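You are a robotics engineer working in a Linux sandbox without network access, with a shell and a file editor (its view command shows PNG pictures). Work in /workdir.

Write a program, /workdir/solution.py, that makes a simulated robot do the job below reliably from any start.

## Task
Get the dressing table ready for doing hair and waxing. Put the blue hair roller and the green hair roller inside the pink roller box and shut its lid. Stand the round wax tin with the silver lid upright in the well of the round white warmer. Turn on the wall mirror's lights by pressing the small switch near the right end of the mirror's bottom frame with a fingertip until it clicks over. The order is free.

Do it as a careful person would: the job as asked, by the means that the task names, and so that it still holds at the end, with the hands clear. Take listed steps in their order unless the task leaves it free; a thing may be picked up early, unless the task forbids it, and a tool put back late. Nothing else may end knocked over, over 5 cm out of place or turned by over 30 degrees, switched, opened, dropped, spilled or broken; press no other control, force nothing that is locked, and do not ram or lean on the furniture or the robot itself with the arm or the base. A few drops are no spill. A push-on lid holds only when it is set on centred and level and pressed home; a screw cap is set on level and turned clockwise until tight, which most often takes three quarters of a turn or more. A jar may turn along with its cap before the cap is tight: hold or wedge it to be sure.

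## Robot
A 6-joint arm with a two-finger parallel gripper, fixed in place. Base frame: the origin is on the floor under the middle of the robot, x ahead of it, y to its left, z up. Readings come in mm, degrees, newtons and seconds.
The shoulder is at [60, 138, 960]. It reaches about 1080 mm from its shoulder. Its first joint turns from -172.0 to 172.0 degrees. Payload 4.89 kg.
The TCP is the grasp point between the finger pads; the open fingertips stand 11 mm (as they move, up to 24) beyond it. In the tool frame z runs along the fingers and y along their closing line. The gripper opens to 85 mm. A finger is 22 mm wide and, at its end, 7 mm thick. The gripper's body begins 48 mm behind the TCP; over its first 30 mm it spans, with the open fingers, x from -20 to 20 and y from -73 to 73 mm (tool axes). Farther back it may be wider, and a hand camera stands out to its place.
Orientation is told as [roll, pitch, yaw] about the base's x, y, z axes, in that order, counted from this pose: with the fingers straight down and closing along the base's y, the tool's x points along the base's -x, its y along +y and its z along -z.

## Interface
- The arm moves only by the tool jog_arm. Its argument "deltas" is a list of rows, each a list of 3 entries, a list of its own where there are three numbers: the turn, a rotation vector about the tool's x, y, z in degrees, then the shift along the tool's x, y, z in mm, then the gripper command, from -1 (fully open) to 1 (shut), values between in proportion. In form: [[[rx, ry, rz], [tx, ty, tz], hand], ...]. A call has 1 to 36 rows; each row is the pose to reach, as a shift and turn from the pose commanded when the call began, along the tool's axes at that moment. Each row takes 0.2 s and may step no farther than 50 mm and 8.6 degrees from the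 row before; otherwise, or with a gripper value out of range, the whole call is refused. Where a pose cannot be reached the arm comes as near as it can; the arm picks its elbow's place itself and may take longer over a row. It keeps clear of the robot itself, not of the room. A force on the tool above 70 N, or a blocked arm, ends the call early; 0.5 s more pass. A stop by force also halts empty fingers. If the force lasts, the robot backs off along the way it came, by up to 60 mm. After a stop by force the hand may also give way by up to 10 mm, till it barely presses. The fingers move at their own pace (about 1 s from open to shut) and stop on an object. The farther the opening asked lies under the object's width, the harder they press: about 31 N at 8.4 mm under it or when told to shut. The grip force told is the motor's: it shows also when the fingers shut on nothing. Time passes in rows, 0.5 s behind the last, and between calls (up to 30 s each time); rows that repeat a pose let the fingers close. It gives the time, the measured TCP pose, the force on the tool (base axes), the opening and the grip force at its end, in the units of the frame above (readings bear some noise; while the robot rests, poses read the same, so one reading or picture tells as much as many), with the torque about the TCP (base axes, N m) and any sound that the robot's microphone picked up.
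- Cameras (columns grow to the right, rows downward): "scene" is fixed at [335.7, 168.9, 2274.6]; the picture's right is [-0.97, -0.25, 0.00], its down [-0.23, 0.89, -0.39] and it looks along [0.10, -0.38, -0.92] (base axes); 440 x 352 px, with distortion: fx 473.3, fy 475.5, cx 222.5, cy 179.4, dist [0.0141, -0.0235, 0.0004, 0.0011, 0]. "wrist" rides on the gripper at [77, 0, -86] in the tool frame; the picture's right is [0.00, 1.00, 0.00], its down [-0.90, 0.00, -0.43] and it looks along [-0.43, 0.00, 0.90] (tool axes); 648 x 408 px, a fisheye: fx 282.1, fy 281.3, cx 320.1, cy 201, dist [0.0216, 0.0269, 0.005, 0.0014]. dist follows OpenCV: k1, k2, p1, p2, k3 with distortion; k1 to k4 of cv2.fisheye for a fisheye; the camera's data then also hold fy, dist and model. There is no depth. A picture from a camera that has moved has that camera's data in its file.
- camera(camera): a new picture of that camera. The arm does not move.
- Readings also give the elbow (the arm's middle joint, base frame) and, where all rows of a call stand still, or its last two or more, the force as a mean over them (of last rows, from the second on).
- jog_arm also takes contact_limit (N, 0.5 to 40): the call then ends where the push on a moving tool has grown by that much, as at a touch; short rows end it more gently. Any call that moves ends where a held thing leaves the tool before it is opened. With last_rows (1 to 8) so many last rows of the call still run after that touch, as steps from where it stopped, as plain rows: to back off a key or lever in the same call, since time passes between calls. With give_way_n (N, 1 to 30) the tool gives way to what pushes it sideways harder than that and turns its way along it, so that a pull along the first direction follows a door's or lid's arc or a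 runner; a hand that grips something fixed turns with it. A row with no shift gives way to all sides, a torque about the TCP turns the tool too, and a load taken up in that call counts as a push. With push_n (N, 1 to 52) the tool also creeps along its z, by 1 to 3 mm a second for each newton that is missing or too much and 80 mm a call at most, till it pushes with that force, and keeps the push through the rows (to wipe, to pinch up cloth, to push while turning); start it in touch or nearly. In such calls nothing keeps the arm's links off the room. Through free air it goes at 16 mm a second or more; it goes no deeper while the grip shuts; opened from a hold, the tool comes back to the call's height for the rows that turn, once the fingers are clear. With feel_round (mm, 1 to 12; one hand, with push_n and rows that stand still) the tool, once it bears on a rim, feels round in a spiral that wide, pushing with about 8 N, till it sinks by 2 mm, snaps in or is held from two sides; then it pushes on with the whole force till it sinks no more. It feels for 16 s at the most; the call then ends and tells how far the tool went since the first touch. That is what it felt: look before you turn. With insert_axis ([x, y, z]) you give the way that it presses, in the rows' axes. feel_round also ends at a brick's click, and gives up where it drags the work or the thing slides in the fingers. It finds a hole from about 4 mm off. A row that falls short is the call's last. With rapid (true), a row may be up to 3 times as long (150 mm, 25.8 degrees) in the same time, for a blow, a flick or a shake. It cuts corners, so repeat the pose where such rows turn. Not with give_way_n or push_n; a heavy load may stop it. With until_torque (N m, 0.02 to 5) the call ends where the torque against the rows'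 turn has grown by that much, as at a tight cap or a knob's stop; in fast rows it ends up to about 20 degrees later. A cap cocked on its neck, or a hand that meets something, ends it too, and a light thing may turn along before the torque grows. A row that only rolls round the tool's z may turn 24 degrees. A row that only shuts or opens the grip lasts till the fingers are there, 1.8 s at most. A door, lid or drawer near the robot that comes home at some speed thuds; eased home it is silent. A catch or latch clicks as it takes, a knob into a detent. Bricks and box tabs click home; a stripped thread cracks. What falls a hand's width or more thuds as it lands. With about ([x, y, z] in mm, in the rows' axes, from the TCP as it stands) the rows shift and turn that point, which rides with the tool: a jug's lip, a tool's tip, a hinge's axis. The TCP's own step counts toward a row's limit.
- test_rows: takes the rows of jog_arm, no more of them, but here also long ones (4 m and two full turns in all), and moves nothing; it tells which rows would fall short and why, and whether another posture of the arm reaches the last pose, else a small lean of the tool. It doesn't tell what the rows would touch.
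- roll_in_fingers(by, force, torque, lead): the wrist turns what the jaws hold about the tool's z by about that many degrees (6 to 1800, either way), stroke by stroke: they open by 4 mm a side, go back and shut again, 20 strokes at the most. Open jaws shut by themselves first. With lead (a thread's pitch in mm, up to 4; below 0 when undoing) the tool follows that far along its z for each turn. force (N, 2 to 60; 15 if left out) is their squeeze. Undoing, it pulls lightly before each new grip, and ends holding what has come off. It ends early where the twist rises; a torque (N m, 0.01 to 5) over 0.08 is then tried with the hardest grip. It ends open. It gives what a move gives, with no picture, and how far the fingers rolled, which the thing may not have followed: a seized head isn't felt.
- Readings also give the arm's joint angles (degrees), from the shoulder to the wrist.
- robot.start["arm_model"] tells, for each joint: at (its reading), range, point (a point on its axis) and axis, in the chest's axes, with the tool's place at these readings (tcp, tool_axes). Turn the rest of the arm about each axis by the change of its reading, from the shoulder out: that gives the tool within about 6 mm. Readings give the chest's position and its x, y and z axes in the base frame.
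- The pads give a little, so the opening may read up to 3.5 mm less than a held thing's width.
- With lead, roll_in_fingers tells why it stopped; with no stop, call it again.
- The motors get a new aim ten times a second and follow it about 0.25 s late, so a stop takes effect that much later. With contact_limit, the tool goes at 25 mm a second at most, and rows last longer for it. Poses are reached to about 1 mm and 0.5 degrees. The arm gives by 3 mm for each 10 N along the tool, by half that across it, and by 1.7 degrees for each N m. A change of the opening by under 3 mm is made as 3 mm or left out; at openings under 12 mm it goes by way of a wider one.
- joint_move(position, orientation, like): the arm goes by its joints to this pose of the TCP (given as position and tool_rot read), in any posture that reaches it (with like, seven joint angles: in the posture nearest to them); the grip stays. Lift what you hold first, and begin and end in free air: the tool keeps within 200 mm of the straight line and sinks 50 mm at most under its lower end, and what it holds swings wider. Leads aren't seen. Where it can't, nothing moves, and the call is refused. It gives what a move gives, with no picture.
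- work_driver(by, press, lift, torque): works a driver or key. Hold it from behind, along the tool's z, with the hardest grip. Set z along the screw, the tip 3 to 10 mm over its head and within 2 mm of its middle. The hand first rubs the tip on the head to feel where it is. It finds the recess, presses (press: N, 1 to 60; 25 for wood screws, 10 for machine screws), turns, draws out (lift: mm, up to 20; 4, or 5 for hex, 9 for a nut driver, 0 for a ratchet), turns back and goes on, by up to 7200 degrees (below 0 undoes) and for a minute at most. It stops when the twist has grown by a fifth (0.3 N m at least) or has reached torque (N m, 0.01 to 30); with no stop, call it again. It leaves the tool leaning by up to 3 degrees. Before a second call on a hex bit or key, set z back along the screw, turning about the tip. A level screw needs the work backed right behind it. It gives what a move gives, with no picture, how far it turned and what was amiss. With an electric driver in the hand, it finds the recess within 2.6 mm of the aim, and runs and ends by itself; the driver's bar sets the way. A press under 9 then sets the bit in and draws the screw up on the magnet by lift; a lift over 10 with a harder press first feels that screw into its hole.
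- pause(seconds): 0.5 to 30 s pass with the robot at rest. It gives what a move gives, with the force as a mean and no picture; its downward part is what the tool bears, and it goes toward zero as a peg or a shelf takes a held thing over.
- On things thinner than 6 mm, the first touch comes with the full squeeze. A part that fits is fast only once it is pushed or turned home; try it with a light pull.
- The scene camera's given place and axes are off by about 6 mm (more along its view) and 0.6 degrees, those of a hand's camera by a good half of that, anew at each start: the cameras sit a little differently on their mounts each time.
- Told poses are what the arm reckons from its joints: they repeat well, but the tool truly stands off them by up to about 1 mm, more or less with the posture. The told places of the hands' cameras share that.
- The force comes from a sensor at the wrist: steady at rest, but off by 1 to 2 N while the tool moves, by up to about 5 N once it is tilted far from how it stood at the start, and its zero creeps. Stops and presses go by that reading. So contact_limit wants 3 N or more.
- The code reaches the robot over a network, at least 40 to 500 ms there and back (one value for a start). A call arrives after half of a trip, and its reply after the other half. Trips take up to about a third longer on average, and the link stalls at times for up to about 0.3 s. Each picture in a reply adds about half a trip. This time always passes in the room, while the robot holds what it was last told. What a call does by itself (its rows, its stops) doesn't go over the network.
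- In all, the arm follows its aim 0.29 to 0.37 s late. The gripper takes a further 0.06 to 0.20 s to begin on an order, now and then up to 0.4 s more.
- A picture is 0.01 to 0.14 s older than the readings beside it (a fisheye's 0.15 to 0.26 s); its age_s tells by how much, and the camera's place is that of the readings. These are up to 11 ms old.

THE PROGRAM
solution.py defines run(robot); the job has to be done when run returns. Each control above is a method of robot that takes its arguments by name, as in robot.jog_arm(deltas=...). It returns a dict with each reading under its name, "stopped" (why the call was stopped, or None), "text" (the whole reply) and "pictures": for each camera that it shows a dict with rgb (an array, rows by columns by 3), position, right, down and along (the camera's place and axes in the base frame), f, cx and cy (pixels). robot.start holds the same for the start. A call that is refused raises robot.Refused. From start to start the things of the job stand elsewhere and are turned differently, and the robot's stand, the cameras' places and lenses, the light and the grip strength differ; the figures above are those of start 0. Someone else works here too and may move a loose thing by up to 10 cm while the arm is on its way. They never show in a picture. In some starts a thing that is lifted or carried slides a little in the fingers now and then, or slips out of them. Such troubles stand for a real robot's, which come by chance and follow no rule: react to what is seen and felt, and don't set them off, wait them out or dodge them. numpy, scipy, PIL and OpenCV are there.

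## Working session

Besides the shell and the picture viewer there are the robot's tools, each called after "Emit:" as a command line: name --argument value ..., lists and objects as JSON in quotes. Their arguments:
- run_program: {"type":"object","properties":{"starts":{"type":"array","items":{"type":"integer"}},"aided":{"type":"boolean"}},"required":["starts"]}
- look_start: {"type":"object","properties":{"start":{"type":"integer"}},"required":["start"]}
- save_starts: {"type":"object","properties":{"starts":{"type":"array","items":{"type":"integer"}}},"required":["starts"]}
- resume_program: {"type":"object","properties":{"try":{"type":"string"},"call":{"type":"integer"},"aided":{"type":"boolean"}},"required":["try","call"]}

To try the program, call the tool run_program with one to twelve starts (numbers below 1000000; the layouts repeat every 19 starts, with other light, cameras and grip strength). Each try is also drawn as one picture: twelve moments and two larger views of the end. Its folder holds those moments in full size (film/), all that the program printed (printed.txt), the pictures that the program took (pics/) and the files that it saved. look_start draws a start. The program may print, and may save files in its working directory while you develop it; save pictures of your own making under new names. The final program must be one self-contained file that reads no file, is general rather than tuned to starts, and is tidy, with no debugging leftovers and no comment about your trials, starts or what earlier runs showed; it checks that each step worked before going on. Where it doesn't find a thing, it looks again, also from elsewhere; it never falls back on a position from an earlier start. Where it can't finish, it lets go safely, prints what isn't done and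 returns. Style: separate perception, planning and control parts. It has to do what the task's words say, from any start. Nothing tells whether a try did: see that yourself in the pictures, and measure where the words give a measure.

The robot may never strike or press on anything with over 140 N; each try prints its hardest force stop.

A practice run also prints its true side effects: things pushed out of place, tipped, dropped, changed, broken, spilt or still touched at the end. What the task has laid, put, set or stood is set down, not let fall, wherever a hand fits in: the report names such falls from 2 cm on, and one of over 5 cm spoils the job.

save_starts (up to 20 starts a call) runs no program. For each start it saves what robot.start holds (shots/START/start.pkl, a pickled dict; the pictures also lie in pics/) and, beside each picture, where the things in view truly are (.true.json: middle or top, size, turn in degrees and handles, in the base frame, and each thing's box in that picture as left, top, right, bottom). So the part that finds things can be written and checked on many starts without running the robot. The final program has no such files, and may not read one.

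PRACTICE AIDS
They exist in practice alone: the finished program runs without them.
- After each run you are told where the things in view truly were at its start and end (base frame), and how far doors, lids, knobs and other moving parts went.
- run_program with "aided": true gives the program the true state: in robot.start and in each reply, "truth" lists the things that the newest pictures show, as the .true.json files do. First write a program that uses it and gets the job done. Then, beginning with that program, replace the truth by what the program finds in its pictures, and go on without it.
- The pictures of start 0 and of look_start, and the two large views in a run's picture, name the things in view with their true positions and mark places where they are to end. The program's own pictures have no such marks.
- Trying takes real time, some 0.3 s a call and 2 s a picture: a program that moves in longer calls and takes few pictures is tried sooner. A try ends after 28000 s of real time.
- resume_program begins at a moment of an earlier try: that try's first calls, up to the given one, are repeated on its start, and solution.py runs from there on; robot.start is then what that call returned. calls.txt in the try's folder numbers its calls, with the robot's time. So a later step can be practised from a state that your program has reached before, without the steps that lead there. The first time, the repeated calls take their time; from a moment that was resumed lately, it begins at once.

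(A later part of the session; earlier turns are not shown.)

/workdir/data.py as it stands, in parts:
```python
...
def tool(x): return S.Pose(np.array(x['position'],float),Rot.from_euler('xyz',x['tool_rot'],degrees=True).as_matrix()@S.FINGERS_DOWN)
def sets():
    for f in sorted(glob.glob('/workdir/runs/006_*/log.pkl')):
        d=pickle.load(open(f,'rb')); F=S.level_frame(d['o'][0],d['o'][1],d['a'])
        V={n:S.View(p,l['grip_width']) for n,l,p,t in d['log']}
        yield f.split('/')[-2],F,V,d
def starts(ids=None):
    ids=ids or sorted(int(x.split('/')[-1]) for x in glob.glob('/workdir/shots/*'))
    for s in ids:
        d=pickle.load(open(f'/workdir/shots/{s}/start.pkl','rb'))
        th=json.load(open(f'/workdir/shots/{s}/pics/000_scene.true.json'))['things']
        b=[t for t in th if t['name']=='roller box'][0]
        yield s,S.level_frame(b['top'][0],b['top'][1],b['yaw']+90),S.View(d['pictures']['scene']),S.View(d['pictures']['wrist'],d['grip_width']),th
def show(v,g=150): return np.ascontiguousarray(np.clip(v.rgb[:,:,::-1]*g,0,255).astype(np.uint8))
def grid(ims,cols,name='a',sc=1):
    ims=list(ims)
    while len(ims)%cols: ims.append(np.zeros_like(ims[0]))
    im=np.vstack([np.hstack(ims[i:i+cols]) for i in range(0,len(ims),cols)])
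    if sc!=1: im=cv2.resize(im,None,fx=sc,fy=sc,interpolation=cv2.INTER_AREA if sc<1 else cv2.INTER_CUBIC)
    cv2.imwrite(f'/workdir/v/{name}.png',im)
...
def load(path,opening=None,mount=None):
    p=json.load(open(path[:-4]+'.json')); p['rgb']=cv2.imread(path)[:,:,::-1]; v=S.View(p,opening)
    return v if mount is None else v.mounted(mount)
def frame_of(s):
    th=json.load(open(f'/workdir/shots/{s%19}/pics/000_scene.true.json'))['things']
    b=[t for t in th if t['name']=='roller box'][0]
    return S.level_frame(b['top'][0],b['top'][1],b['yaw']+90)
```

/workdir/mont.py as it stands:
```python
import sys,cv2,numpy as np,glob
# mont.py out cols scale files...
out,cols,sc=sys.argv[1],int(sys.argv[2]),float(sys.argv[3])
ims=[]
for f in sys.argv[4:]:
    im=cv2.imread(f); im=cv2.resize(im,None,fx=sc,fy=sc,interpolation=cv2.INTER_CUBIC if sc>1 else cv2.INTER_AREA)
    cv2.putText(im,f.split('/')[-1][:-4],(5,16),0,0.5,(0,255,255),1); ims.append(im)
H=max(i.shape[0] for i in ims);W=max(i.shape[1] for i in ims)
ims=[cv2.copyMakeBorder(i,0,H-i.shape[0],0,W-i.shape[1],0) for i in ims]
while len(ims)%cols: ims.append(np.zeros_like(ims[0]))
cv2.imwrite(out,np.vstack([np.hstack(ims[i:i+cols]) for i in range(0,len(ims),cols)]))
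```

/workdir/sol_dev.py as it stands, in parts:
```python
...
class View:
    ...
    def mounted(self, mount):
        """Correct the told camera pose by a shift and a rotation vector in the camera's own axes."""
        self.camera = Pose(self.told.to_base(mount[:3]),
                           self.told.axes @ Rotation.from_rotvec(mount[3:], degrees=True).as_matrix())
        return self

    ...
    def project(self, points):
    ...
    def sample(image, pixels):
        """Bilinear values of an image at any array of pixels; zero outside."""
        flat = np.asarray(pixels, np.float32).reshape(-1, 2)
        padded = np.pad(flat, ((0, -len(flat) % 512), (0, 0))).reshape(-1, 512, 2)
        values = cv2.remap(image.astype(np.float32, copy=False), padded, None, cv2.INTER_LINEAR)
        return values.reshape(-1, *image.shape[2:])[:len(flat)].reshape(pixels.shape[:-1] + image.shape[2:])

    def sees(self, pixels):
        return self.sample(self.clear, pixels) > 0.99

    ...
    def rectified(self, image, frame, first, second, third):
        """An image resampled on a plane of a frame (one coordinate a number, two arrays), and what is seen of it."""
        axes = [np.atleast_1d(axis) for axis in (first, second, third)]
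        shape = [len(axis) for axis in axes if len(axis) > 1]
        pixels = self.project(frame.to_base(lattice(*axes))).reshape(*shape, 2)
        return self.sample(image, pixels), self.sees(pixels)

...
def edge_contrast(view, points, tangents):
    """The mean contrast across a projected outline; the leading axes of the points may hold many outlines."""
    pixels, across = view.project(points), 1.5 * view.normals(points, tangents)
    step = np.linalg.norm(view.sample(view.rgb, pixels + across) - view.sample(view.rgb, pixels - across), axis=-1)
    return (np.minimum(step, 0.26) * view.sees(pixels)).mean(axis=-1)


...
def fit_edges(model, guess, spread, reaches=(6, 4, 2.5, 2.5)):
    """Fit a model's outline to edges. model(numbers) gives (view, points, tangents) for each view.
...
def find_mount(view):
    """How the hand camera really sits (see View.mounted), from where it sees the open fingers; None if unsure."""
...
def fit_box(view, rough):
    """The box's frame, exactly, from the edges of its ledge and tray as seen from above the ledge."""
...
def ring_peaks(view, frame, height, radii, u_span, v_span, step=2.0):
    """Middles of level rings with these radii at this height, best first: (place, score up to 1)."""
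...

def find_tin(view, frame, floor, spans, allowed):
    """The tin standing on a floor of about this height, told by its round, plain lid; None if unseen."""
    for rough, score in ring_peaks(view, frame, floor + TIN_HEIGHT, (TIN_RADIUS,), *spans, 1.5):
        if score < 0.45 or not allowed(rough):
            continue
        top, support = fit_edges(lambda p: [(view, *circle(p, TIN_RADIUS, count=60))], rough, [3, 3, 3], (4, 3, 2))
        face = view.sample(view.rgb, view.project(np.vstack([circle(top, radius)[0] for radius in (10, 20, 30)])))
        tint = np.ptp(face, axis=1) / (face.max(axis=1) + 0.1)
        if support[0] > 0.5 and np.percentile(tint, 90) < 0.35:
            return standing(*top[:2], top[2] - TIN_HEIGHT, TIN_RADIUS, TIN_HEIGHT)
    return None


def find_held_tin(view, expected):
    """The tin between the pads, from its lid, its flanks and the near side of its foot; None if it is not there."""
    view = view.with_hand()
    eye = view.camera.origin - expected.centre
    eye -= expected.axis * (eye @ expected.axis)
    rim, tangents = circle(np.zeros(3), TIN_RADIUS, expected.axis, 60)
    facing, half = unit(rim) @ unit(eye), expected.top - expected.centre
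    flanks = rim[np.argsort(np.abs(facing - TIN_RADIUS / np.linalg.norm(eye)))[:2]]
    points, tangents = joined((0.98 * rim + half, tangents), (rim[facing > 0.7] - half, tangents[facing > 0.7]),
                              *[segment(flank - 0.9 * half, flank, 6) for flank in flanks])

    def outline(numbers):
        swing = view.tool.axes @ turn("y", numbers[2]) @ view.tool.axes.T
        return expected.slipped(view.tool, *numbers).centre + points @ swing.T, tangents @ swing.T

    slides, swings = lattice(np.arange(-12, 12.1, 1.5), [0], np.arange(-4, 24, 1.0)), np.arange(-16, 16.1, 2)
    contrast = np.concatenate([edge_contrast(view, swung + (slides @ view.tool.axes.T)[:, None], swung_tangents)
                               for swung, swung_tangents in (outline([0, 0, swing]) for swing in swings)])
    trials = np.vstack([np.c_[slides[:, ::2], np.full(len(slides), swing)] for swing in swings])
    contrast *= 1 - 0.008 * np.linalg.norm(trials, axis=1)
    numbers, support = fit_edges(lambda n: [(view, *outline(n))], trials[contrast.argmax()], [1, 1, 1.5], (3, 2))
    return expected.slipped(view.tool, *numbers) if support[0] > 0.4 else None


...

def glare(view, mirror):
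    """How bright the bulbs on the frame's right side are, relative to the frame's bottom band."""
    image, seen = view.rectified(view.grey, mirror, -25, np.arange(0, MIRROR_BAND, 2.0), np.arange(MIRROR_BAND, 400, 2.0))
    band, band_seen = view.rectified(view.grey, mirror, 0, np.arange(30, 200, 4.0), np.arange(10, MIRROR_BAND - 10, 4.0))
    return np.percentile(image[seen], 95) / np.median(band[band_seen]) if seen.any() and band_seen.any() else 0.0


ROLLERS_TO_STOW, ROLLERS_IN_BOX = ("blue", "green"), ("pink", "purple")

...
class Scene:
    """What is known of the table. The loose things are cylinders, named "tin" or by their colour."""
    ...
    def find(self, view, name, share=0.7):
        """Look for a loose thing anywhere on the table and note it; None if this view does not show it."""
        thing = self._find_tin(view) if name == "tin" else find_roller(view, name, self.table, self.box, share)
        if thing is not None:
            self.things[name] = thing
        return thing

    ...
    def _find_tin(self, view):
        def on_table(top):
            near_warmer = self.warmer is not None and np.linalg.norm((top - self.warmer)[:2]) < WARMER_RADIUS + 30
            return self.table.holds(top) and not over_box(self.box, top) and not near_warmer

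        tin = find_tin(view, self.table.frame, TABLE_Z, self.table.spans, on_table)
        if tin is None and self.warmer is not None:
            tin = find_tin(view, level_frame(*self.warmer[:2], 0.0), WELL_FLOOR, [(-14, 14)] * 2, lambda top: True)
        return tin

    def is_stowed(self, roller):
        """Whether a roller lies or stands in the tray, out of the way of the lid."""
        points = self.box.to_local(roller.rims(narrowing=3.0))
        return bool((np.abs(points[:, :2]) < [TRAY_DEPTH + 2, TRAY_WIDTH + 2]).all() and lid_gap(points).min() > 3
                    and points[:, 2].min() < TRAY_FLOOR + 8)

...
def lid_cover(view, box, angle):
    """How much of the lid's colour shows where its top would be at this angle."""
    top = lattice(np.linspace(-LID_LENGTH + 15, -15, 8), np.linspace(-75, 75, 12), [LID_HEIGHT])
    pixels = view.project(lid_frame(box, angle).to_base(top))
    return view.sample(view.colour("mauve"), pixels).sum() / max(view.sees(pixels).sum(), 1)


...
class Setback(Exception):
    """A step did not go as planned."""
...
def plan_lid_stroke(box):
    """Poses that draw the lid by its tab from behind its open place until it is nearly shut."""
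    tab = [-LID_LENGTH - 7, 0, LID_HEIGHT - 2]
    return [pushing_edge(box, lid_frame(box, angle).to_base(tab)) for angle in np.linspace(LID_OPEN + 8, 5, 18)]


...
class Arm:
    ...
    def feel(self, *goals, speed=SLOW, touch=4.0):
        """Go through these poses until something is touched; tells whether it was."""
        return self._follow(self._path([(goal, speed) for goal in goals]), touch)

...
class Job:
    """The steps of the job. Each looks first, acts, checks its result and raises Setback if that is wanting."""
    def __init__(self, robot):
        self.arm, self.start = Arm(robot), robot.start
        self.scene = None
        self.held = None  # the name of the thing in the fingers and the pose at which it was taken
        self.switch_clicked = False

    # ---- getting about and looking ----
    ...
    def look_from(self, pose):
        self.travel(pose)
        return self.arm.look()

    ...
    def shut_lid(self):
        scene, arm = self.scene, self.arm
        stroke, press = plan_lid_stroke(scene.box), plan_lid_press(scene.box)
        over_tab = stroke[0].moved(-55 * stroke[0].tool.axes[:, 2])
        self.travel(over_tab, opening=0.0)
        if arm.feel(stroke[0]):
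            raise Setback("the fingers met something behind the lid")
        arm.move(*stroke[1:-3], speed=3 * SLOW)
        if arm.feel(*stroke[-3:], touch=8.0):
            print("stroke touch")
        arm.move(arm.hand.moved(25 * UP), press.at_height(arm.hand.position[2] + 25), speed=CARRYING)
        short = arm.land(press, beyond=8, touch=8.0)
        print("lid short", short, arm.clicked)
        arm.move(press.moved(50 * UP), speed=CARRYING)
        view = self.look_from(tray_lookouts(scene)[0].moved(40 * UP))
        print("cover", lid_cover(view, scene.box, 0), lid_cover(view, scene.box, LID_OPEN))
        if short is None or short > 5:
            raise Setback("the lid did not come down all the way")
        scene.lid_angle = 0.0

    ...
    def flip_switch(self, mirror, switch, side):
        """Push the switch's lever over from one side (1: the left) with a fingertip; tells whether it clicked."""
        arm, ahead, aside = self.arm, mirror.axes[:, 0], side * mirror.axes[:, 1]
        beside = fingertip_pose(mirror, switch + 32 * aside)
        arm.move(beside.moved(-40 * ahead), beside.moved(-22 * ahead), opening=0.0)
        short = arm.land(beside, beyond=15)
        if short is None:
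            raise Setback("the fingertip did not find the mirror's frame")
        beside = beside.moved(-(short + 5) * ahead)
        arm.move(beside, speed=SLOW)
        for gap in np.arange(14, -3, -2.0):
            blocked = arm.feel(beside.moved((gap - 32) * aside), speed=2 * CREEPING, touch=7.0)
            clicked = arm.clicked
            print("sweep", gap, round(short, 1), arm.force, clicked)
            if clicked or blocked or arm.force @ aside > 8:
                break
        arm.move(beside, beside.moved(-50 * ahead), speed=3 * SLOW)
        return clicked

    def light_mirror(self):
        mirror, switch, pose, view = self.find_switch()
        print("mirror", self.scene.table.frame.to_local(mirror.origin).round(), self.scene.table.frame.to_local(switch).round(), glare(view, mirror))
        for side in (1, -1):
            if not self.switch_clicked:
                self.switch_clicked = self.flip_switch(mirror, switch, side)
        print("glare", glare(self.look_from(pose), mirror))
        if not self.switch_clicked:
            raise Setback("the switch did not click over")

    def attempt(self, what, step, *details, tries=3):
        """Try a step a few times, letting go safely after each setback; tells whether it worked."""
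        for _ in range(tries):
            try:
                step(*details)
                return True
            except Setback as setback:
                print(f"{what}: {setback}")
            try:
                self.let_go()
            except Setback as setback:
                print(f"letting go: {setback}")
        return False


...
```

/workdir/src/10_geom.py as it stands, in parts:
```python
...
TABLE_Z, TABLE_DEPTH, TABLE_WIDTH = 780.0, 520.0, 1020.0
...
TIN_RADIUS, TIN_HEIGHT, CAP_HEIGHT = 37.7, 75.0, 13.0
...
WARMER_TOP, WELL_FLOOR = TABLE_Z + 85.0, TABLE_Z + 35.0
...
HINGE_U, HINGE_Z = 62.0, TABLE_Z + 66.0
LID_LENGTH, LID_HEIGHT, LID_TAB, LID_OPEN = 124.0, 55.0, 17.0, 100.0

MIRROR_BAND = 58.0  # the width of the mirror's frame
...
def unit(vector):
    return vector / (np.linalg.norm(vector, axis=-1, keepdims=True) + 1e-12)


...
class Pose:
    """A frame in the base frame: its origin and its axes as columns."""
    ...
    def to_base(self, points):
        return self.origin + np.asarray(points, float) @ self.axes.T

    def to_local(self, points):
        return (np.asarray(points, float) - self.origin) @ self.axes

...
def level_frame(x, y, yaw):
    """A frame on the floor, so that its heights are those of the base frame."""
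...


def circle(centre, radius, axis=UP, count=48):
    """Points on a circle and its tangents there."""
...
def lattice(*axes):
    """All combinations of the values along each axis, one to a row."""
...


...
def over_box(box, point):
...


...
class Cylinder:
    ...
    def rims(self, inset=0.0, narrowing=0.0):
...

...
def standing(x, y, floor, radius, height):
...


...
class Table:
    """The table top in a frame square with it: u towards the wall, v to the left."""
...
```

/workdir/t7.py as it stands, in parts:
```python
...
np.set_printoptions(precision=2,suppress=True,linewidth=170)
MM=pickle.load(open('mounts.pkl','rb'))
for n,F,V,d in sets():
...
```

Emit:
run_program --starts '[0]'

```text
start 0: the program ran to its end; ended at 232 s after 110 calls; force stops 0; side effects: none; picture: runs/009_start0/film.png
truly, at the start (base frame, mm): hair roller middle [627.0, -21.0, 811.0], turned -131.0 degrees; roller box top [761.0, -139.0, 827.0], turned -135.0 degrees; hair roller middle [730.0, 28.0, 811.0], turned -155.0 degrees; roller box lid middle [838.0, -216.0, 903.0], turned to 100.0 degrees (shut 0.0, open 100.0); honey wax tin middle [523.0, -85.0, 816.0], turned -135.0 degrees; wax warmer well top [622.0, -297.0, 815.0], turned -135.0 degrees
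truly, at the end (base frame, mm): hair roller middle [781.0, -102.0, 860.0], turned -131.0 degrees; roller box top [761.0, -139.0, 827.0], turned -135.0 degrees; hair roller middle [731.0, -168.0, 860.0], turned 169.0 degrees; roller box lid middle [760.0, -137.0, 882.0], turned to -0.0 degrees (shut 0.0, open 100.0); honey wax tin middle [623.0, -295.0, 851.0], turned -135.0 degrees; mirror light switch middle [437.0, -710.0, 1110.0], turned to 39.9 degrees (shut 0.0, open 40.0); honey wax tin lid middle [623.0, -295.0, 883.0], turned -135.0 degrees; roller box switch middle [647.0, -105.0, 805.0], turned to 0.0 degrees (shut 0.0, open 40.0); wax warmer dial middle [564.0, -238.0, 820.0], turned to 0.0 degrees (shut 0.0, open 180.0); hair roller middle [778.0, -155.0, 860.0], turned -135.0 degrees; hair roller middle [820.0, -113.0, 860.0], turned -135.0 degrees; hot roller box middle [750.0, -127.0, 812.0], turned -135.0 degrees; press-on nail stand middle [417.0, -163.0, 789.0], turned -55.0 degrees; wax warmer middle [623.0, -296.0, 822.0], turned -135.0 degrees; curling clamp middle [404.0, -326.0, 822.0], turned to -0.0 degrees (shut 0.0, open 18.0); hot roller box cord middle [859.0, -212.0, 835.0]
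truly, parts that move: roller box lid turns from 0 (shut) to 100 (open) degrees: 100 at the start, -0 to 100 on the way, -0 at the end; wax warmer dial turns from 0 (shut) to 180 (open) degrees: 0 at the start, 0 to 0 on the way, 0 at the end; curling clamp turns from 0 (shut) to 18 (open) degrees: -0 at the start, -0 to -0 on the way, -0 at the end; roller box switch turns from 0 (shut) to 40 (open) degrees: 0 at the start, 0 to 0 on the way, 0 at the end; wide dresser drawer slides from 0 (shut) to 336 (open) mm: 0 at the start, 0 to 0 on the way, 0 at the end; lower right linen door turns from 0 (shut) to 100 (open) degrees: 0 at the start, 0 to 0 on the way, 0 at the end; curling iron key slides from 0 (shut) to 3 (open) mm: -0 at the start, -0 to -0 on the way, -0 at the end; nail lamp key slides from 0 (shut) to 3 (open) mm: -0 at the start, -0 to -0 on the way, -0 at the end
lid short None True
cover 0.7692402203877767 0.0
lid: the lid did not come down all the way
lid short None False
cover 0.7482028007507324 0.0
lid: the lid did not come down all the way
lid short -3.921385844835549 False
cover 0.7670965989430746 0.0
wax tin: it is not seen standing in the well
wax tin: there is no room for the fingers
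wax tin: it was not where it had been seen
wax tin: there is no room for the fingers
wax tin: there is no room for the fingers
mirror [ 174. -721. 1080.] [ 174. -626. 1107.] 1.311875
sweep 14.0 1.9 [-2.3  3.9 -1.5] True
glare 1.5413359
Not done: wax tin.
```

View /workdir/runs/009_start0/film.png

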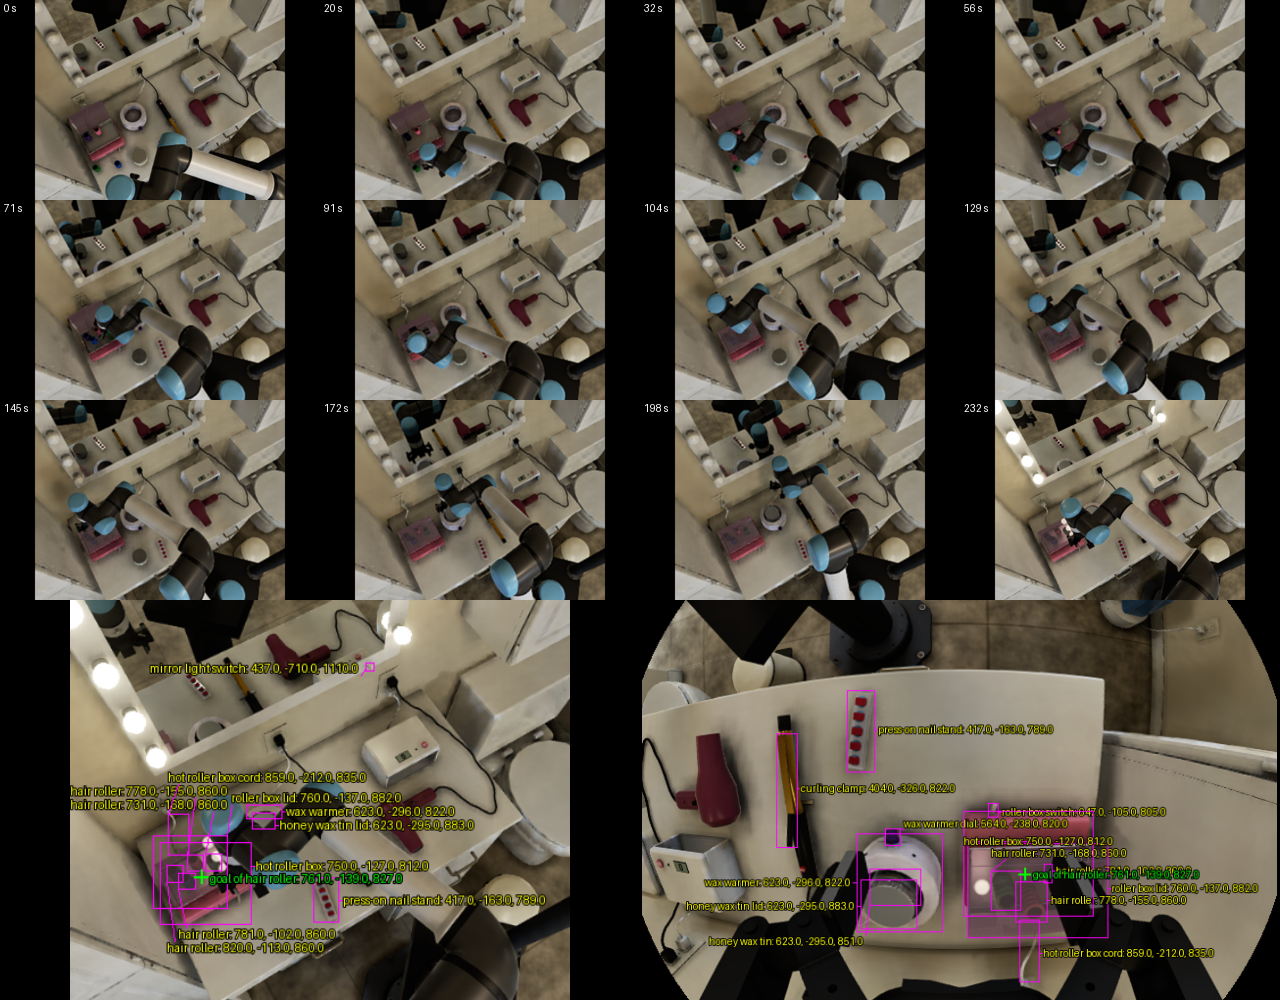

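```bash
cd /workdir && ls runs/009_start0/pics/*wrist.png | xargs -n1 basename | tr '\n' ' '; awk '{printf "%s:%s%s ", $1,$2,substr($4,1,1)}' runs/009_start0/calls.txt
```

```text
000_wrist.png 002_wrist.png 005_wrist.png 008_wrist.png 015_wrist.png 022_wrist.png 025_wrist.png 028_wrist.png 035_wrist.png 043_wrist.png 055_wrist.png 067_wrist.png 079_wrist.png 081_wrist.png 083_wrist.png 089_wrist.png 097_wrist.png 101_wrist.png 103_wrist.png 106_wrist.png 108_wrist.png 110_wrist.png 112_wrist.png 115_wrist.png 119_wrist.png 121_wrist.png 124_wrist.png 126_wrist.png 128_wrist.png 136_wrist.png 1:3.6j 2:3.7c 3:8.8j 4:8.9c 5:13.9j 6:14.0c 7:17.4j 8:19.6j 9:20.9j 10:25.6j 11:25.6c 12:28.9j 13:31.6j 14:32.9j 15:34.7j 16:36.4j 17:36.5c 18:41.9j 19:41.9c 20:49.7j 21:49.8c 22:55.6j 23:57.9j 24:59.9j 25:65.7j 26:65.8c 27:68.4j 28:71.4j 29:72.7j 30:74.5j 31:77.6j 32:77.7c 33:83.8j 34:86.7j 35:90.7j 36:93.4j 37:94.9j 38:98.8j 39:100.4j 40:102.3j 41:102.4c 42:104.5j 43:107.8j 44:112.0j 45:114.5j 46:116.0j 47:119.9j 48:121.5j 49:123.4j 50:123.5c 51:125.6j 52:128.7j 53:132.8j 54:135.4j 55:136.9j 56:141.1j 57:142.7j 58:144.6j 59:144.7c 60:146.9j 61:147.0c 62:149.9j 63:149.9c 64:152.7j 65:155.1j 66:156.4j 67:160.3j 68:160.4c 69:162.2j 70:166.7j 71:168.0j 72:169.8j 73:171.7j 74:171.8c 75:173.9j 76:175.7j 77:178.0j 78:178.1c 79:180.3j 80:180.4c 81:186.2j 82:186.3c 83:189.1j 84:189.2c 85:192.5j 86:192.6c 87:195.1j 88:195.2c 89:198.1j 90:198.2c 91:200.2j 92:201.9j 93:204.7j 94:204.7c 95:207.1j 96:207.1c 97:211.3j 98:211.3c 99:213.2j 100:213.2c 101:216.2j 102:216.2c 103:218.1j 104:220.7j 105:222.3j 106:224.2j 107:226.5j 108:228.0j 109:228.1c 110:232.2j 
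```

```bash
cd /workdir && cat > t8.py <<'E'
from data import *
np.set_printoptions(precision=1,suppress=True,linewidth=170)
F=frame_of(0); P='runs/009_start0/pics/%03d_wrist.png'
m=S.find_mount(load(P%0,85)); ims=[]
for i in (2,5,22,43):
    b=S.fit_box(load(P%i,85,m),F); print(i,F.to_local(b.origin),round(b.yaw-F.yaw,2))
sc=S.Scene(S.Table(F,-317,127),F,warmer=F.to_base([13,-210,865]))
for i in (97,101,103,106,108,110):
    v=load(P%i,85,m); t=sc.find(v,'tin'); print(i,F.to_local(v.tool.origin),None if t is None else F.to_local(t.top))
    print('    ',[(F.to_local(p).round().tolist(),round(float(s),2)) for p,s in S.ring_peaks(v,F,855,(37.7,),*sc.table.spans,1.5)[:4]])
    im=show(v)
    if t is not None:
        for q in v.project(t.rims()): cv2.circle(im,tuple(int(x) for x in q.round()),1,(0,0,255),-1)
    ims.append(im)
grid(ims,3,sc=0.75)
E
python t8.py
```

```text
2 [-0.  -5.8  0. ] 0.3
5 [ 0.1 -0.3  0. ] -0.14
22 [-0.3 -0.2  0. ] -0.08
43 [-0.4 -0.5  0. ] -0.04
97 [  13.  -210.6  974.5] [  71.6 -635.9  857.2]
     [([-107.0, -468.0, 855.0], 0.58), ([1.0, -215.0, 855.0], 0.53), ([72.0, -635.0, 855.0], 0.49), ([-60.0, -101.0, 855.0], 0.48)]
101 [-170.8 -112.  1100.4] [153.8 -20.1 854.9]
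     [([-103.0, -68.0, 855.0], 0.61), ([-270.0, 116.0, 855.0], 0.57), ([13.0, -200.0, 855.0], 0.57), ([-61.0, -202.0, 855.0], 0.55)]
103 [-170.3 -111.1 1100.3] [  73.3 -844.1  854.5]
     [([-101.0, -68.0, 855.0], 0.61), ([-212.0, -515.0, 855.0], 0.55), ([-262.0, 119.0, 855.0], 0.54), ([-68.0, -203.0, 855.0], 0.54)]
106 [  70.4 -834.1  925.5] None
     [([68.0, -812.0, 855.0], 0.46), ([7.0, -698.0, 855.0], 0.46), ([7.0, -827.0, 855.0], 0.44), ([8.0, -740.0, 855.0], 0.43)]
108 [   6.9 -697.   928.9] [   2.9 -852.2  852.8]
     [([1.0, -851.0, 855.0], 0.58), ([-102.0, -860.0, 855.0], 0.58), ([7.0, -866.0, 855.0], 0.58), ([-117.0, -566.0, 855.0], 0.56)]
110 [  37.  -450.7  933. ] [  91.1 -288.8  856. ]
     [([12.0, -210.0, 855.0], 0.57), ([-0.0, -305.0, 855.0], 0.55), ([89.0, -290.0, 855.0], 0.51), ([61.0, -384.0, 855.0], 0.49)]
```

View /workdir/v/a.png

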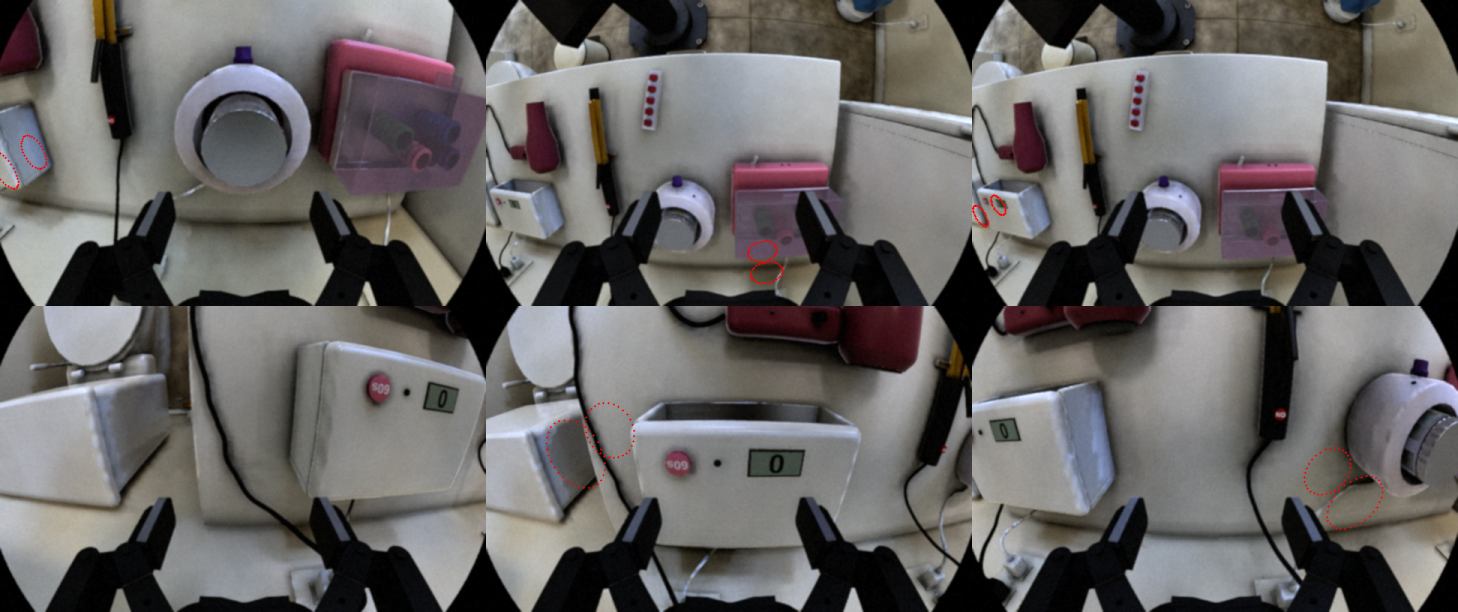

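```bash
cd /workdir && cat > t10.py <<'E'
from data import *
import sys
np.set_printoptions(precision=2,suppress=True,linewidth=170)
MM=pickle.load(open('mounts.pkl','rb'))
def views():
    for n,F,V,d in sets():
        for k,v in V.items():
            if k[:3]!='mir': yield n[-6:]+k,F,v.mounted(MM[n])
    for s,F,sc,w,th in starts(list(range(0,38,2))): yield f'st{s}',F,w.mounted(S.find_mount(w))
    F=frame_of(0); P='runs/009_start0/pics/%03d_wrist.png'; m=S.find_mount(load(P%0,85))
    for i in (2,5,8,22,28,43,79,81,83,97,101,106,108,110,112): yield f'r9_{i}',F,load(P%i,85,m)
T,Fa=[],[]
for n,F,v in views():
    tb=S.Table(F,-317,127)
    for rough,score in S.ring_peaks(v,F,855,(37.7,),*tb.spans,1.5):
        l=F.to_local(rough)
        if score<0.45 or S.over_box(F,rough) or np.hypot(l[0]-13,l[1]+210)<99: continue
        top,sup=S.fit_edges(lambda p:[(v,*S.circle(p,37.7,count=60))],rough,[3,3,3],(4,3,2))
        g=S.lattice(np.arange(-30,31,4),np.arange(-30,31,4),[0]); g=g[np.hypot(g[:,0],g[:,1])<31]
        px=v.project(top+g); ok=v.sees(px); face=v.sample(v.rgb,px)[ok]; g=g[ok]/30
        if ok.mean()<.5: continue
        A=np.c_[np.ones(len(g)),g[:,:2],g[:,:2]**2,g[:,0]*g[:,1]]; gr=face.mean(1); r=gr-A@np.linalg.lstsq(A,gr,rcond=None)[0]
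        d=v.camera.origin-top
        f=[score,sup[0],r.std()/gr.mean(),np.percentile(np.ptp(face,axis=1)/(face.max(1)+.1),90),d[2]/np.linalg.norm(d),np.linalg.norm(d),top[2]-855,S.edge_contrast(v,*S.circle(top,37.7,count=60))]
        (T if np.hypot(l[0]+207,l[1]+130)<8 else Fa).append((n,l[:2].round(),np.array(f,float)))
pickle.dump((T,Fa),open('tinfeat.pkl','wb'))
a=np.array([t[2] for t in T]); print(len(T),len(Fa)); print(np.percentile(a,[0,5,50,95,100],axis=0))
for t in sorted(T,key=lambda t:t[2][0]+t[2][1])[:8]: print('T',*t)
for t in sorted(Fa,key=lambda t:-(t[2][0]+t[2][1]))[:8]: print('F',*t)
for t in sorted([t for t in Fa if t[2][2]<0.04],key=lambda t:-(t[2][0]+t[2][1]))[:8]: print('Fs',*t)
E
python t10.py
```

```text
49 455
[[  0.52   0.7    0.     0.01   0.57 137.69  -3.55   0.11]
 [  0.58   0.74   0.01   0.03   0.59 145.04  -2.43   0.14]
 [  0.81   0.9    0.01   0.1    0.88 340.26  -0.85   0.21]
 [  0.97   1.     0.02   0.26   1.   678.04   3.98   0.26]
 [  0.98   1.     0.03   0.31   1.   711.13   5.85   0.26]]
T start0roll0 [-205. -131.] [  0.52   0.74   0.02   0.15   0.94 149.58  -1.     0.11]
T st34 [-208. -136.] [  0.6    0.75   0.01   0.03   0.86 603.3    4.46   0.16]
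T r9_83 [-207. -131.] [  0.73   0.7    0.02   0.1    0.89 178.32   0.71   0.15]
T st30 [-210. -137.] [  0.69   0.78   0.01   0.04   0.9  576.83   1.08   0.18]
T st28 [-210. -134.] [  0.75   0.73   0.01   0.07   0.93 616.17   1.29   0.16]
T start0warm2 [-206. -131.] [  0.6    0.92   0.02   0.08   0.66 273.34  -0.18   0.14]
T start3warm2 [-209. -128.] [  0.58   0.94   0.01   0.13   0.65 274.08  -0.9    0.14]
T st0 [-204. -132.] [  0.8    0.72   0.01   0.03   0.88 560.31   2.16   0.2 ]
F st6 [-212. -137.] [  0.85   0.9    0.01   0.07   0.8  656.47   1.48   0.22]
F st16 [-212. -137.] [  0.96   0.73   0.01   0.05   0.89 635.56   5.28   0.25]
F st10 [-101.   49.] [  0.6    0.82   0.14   0.5    0.79 733.2   -2.12   0.22]
F st16 [-100.   42.] [  0.61   0.78   0.16   0.51   0.77 750.9   -2.6    0.22]
F st12 [-124. -546.] [  0.72   0.67   0.09   0.58   0.96 516.92   3.33   0.17]
F st22 [-148.  -40.] [  0.69   0.7    0.26   0.74   0.87 668.35  -0.66   0.22]
F st32 [-167.    2.] [  0.61   0.73   0.29   0.58   0.76 656.78  -1.51   0.2 ]
F st18 [-138. -874.] [  0.54   0.8    0.16   0.08   0.85 658.05   1.28   0.2 ]
Fs st6 [-212. -137.] [  0.85   0.9    0.01   0.07   0.8  656.47   1.48   0.22]
Fs st16 [-212. -137.] [  0.96   0.73   0.01   0.05   0.89 635.56   5.28   0.25]
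Fs st30 [ 178. -332.] [  0.55   0.71   0.03   0.08   0.71 728.31  -0.97   0.14]
Fs st32 [ -23. -850.] [   0.55    0.68    0.04    0.06    0.47 1052.56    1.27    0.2 ]
Fs start7overA [ -14. -544.] [  0.48   0.68   0.02   0.22   0.58 597.87   0.83   0.16]
Fs r9_97 [  72. -635.] [  0.49   0.66   0.02   0.12   0.41 489.73   2.24   0.13]
Fs start3warm2 [  10. -494.] [  0.46   0.68   0.03   0.31   0.45 393.22  -0.78   0.13]
Fs st22 [-130. -534.] [  0.63   0.52   0.04   0.54   0.85 677.21   2.45   0.15]
```

```bash
cd /workdir && python mont.py v/a.png 2 0.9 runs/009_start0/pics/{124,126,128,136,015,035}_wrist.png
```

```text
(no output)
```

View /workdir/v/a.png

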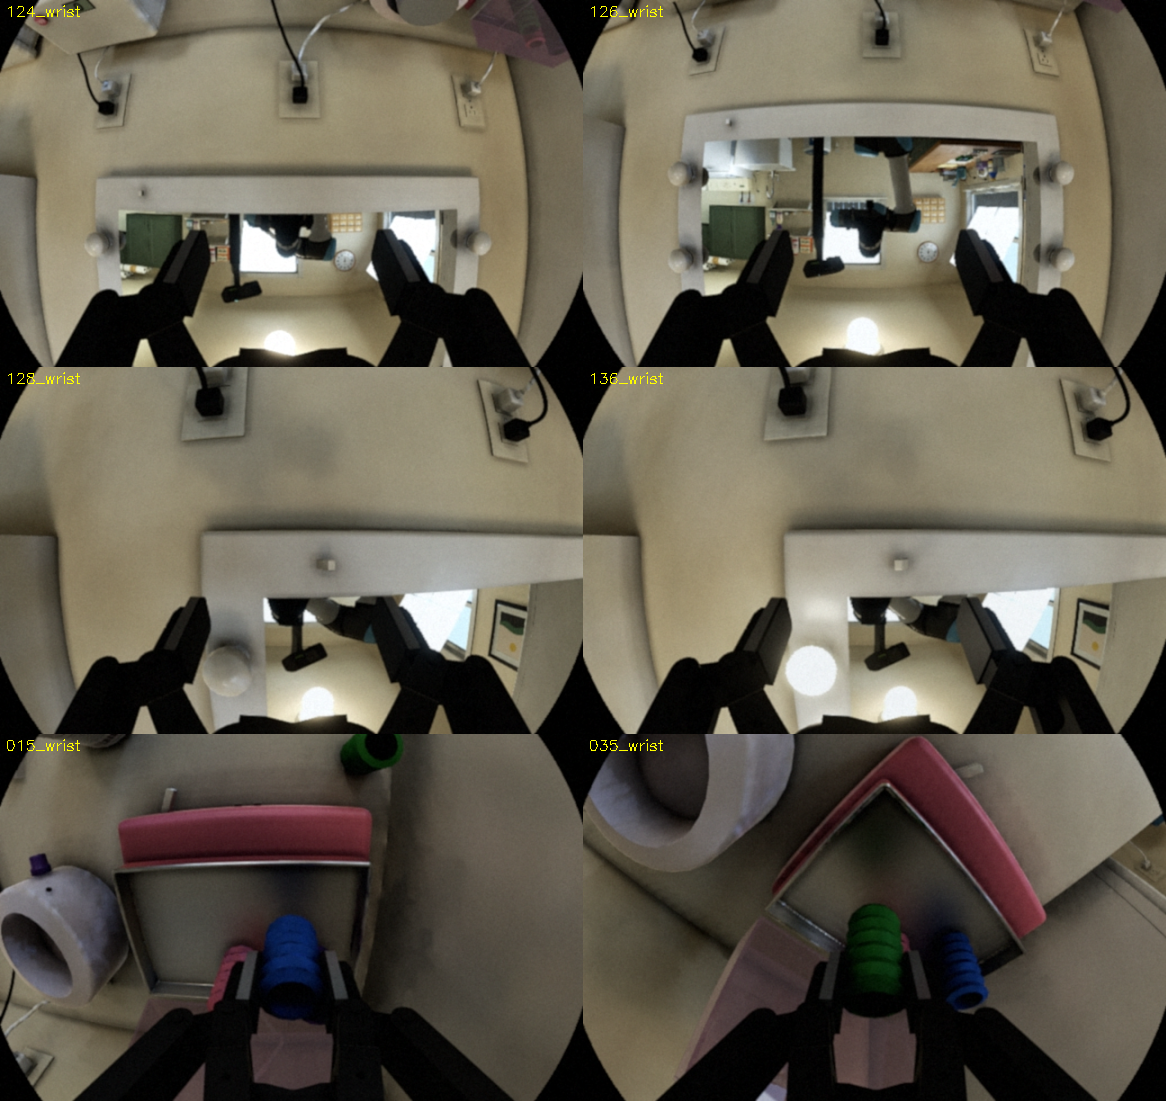

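```bash
cd /workdir && cat > ed.py <<'E'
def sub(path,*pairs):
    path='/workdir/src/'+path; s=open(path).read()
    for a,b in zip(pairs[::2],pairs[1::2]):
        assert s.count(a)==1,(path,s.count(a),a[:80]); s=s.replace(a,b)
    open(path,'w').write(s)
def between(path,a,b,new):
    path='/workdir/src/'+path; s=open(path).read(); i=s.index(a); j=s.index(b,i) if b else len(s)
    open(path,'w').write(s[:i]+new+s[j:])
E
python - <<'E'
from ed import *
between('30_find.py','def find_tin(','def find_held_tin','''def is_plain_metal(view, top):
    """Whether the lid-sized disc at this place is smooth and nearly colourless."""
    grid = lattice(*[np.linspace(-1, 1, 15)] * 2, [0])
    grid = grid[np.linalg.norm(grid, axis=1) <= 1]
    pixels = view.project(top + 0.8 * TIN_RADIUS * grid)
    seen = view.sees(pixels)
    if seen.mean() < 0.6:
        return False
    face, (x, y, _) = view.sample(view.rgb, pixels)[seen], grid[seen].T
    grey, trend = face.mean(axis=1), np.c_[np.ones(len(x)), x, y, x * x, x * y, y * y]
    roughness = np.std(grey - trend @ np.linalg.lstsq(trend, grey, rcond=None)[0]) / (grey.mean() + 0.1)
    return roughness < 0.04 and np.percentile(np.ptp(face, axis=1) / (face.max(axis=1) + 0.1), 90) < 0.4


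def find_tin(view, frame, floor, spans, allowed):
    """The tin standing on a floor of about this height, told by its lid as seen from near above; None if unseen."""
    for rough, score in ring_peaks(view, frame, floor + TIN_HEIGHT, (TIN_RADIUS,), *spans, 1.5):
        sight = view.camera.origin - rough
        if score < 0.55 or np.linalg.norm(sight) > 480 or unit(sight)[2] < 0.68 or not allowed(rough):
            continue
        top, support = fit_edges(lambda p: [(view, *circle(p, TIN_RADIUS, count=60))], rough, [3, 3, 3], (4, 3, 2))
        if support[0] > 0.6 and is_plain_metal(view, top):
            return standing(*top[:2], top[2] - TIN_HEIGHT, TIN_RADIUS, TIN_HEIGHT)
    return None


''')
between('36_scene.py','        tin = find_tin(view, self.table.frame','    def is_stowed','''        def in_well():
            return find_tin(view, level_frame(*self.warmer[:2], 0.0), WELL_FLOOR, [(-14, 14)] * 2, lambda top: True)

        return (self.warmer is not None and in_well()) or find_tin(view, self.table.frame, TABLE_Z, self.table.spans, on_table)

''')
sub('10_geom.py','124.0, 55.0, 17.0, 100.0','124.0, 52.0, 17.0, 100.0')
sub('40_plan.py','LID_HEIGHT - 2]','LID_HEIGHT + 1]')
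between('34_mirror.py','def glare',None,'''def glare(view, mirror):
    """The brightness of the brightest bulb-sized spot on the frame's right side, relative to the bottom band."""
    side, seen = view.rectified(view.grey, mirror, -30, np.arange(-20, 50, 2.0), np.arange(MIRROR_BAND, 300, 2.0))
    band, band_seen = view.rectified(view.grey, mirror, 0, np.arange(80, 250, 4.0), np.arange(10, MIRROR_BAND - 10, 4.0))
    return ndimage.minimum_filter(side * seen, 12, mode="constant").max() / np.median(band[band_seen] if band_seen.any() else 1)


''')
sub('60_job.py','''        if arm.feel(*stroke[-3:], touch=8.0):
            print("stroke touch")
''','''        arm.feel(*stroke[-3:], touch=8.0)
''','''beyond=8, touch=8.0)
        print("lid short", short, arm.clicked)
''','''beyond=12, touch=8.0)
''','''        print("cover", lid_cover(view, scene.box, 0), lid_cover(view, scene.box, LID_OPEN))
        if short is None or short > 5:
''','''        if short is None or short > 4 or lid_cover(view, scene.box, 0) <= lid_cover(view, scene.box, LID_OPEN):
''','''            print("sweep", gap, round(short, 1), arm.force, clicked)
''','','''        self.switch_clicked = False
''','''        self.unlit_glare, self.switch_clicked = None, False
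''')
between('60_job.py','        print("mirror"','    def attempt','''        self.unlit_glare = self.unlit_glare or glare(view, mirror)
        for side in (1, -1):
            self.switch_clicked = self.switch_clicked or self.flip_switch(mirror, switch, side)
            if glare(self.look_from(pose), mirror) > 1.12 * self.unlit_glare:
                return
        raise Setback("the bulbs are not seen to be lit")

''')
E
cat > devtail.py <<'E'


# ---- development logging (not part of the final program) ----
import time as _time
_L = open("log.txt", "w"); _J = {}
def _p(*a):
    print(f"[{_J.get('clock',0):5.1f} c{_J.get('n',0)}]", *a, file=_L, flush=True)
def _loc(p):
    j = _J.get("job"); F = _J.get("F") or (j.scene.table.frame if j and j.scene else None)
    return (F.to_local(p) if F else np.asarray(p)).round(1).tolist()
def _fmt(r):
    if isinstance(r, Cylinder): return f"{_loc(r.centre)} tilt {np.degrees(np.arccos(min(1,abs(r.axis[2])))):.0f}"
    if isinstance(r, Hand): return f"{_loc(r.position)} y{r.yaw:.0f} p{r.pitch:.0f}"
    if isinstance(r, Pose): return f"{_loc(r.origin)} y{r.yaw:.2f}"
    if isinstance(r, np.ndarray): return str(_loc(r))
    if isinstance(r, tuple): return " ".join(map(_fmt, r))
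    if isinstance(r, (float, np.floating)): return f"{r:.2f}"
    return "" if isinstance(r, (View, Scene, Job, Arm, Table)) else str(r)
def _wrap(owner, name, args=True):
    f = owner[name] if isinstance(owner, dict) else getattr(owner, name)
    def g(*a, **k):
        t = _time.process_time(); r = f(*a, **k); t = _time.process_time() - t
        _p(name, *[x for x in a if isinstance(x, str)], "->", _fmt(r), f"({t:.1f}s)" if t > .3 else ""); return r
    owner.__setitem__(name, g) if isinstance(owner, dict) else setattr(owner, name, g)
for _n in "find_held_roller find_held_tin fit_warmer fit_box find_mirror find_switch glare lid_cover plan_grasp plan_stowing plan_seating".split(): _wrap(globals(), _n)
_wrap(Scene, "find"); _wrap(Arm, "land")
class _Robot:
    def __init__(s, r): s.r, s.start, s.Refused, s.seen = r, r.start, r.Refused, {}; s.truth(r.start)
    def truth(s, x):
        for t in x.get("truth") or []:
            if t["name"] == "roller box" and "F" not in _J: _J["F"] = level_frame(t["top"][0], t["top"][1], t["yaw"] + 90)
        out = []
        for t in x.get("truth") or []:
            if t["name"] in ("hair roller", "honey wax tin", "honey wax tin lid", "hot roller box", "wax warmer"):
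                key = (t["name"], *t["centre"], t.get("tilt"))
                if key not in s.seen: s.seen[key] = 1; out.append(f"{t['name'][-6:]} {[round(c) for c in _loc(t['centre'])]} t{t.get('tilt')}")
        if out: _p("   TRUE", "; ".join(out))
    def jog_arm(s, **k):
        x = s.r.jog_arm(**k); _J["clock"] = x["clock"]; _J["n"] = _J.get("n", 0) + 1
        heard = x["text"].split("heard:")[1].split("\n")[0][:60] if "heard:" in x["text"] else ""
        stop = "" if not x["stopped"] else "touch" if "as was asked" in x["stopped"] else x["stopped"]
        if stop or heard or abs(x["grip_force"]) > 3: _p("   jog", _loc(x["position"]), "w", x["grip_width"], x["grip_force"], "F", x["ft_force"], stop, heard)
        return x
    def camera(s, **k):
        x = s.r.camera(**k); _J["n"] = _J.get("n", 0) + 1; s.truth(x); return x
    def __getattr__(s, n): return getattr(s.r, n)
_init, _run = Job.__init__, run
def _i(s, r): _J["job"] = s; _init(s, r)
Job.__init__ = _i
def run(robot): _run(_Robot(robot))
E
cat > build.sh <<'E'
cat src/*.py > sol_dev.py
if [ "$1" = dev ]; then cat src/*.py devtail.py > solution.py; else cat src/*.py > solution.py; fi
E
sh build.sh dev; cat > t8.py <<'E'
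from data import *
F=frame_of(0); P='runs/009_start0/pics/%03d_wrist.png'
m=S.find_mount(load(P%0,85))
sc=S.Scene(S.Table(F,-317,127),F,warmer=F.to_base([13,-210,865]))
for i in (2,79,81,83,97,101,103,106,108,110):
    v=load(P%i,85,m); t=sc.find(v,'tin'); print(i,None if t is None else F.to_local(t.top).round(),end=' ')
M=S.Pose(F.to_base([183,-725,1081]),F.axes)
print([S.glare(load(P%i,85,m),M) for i in (128,136)])
E
python t8.py
```

```text
2 [-207. -132.  855.] 79 None 81 [-207. -132.  854.] 83 [-207. -131.  856.] 97 [  13. -209.  889.] 101 [  10. -210.  892.] 103 [  14. -207.  893.] 106 None 108 None 110 None [np.float32(0.95300037), np.float32(1.4782244)]
```

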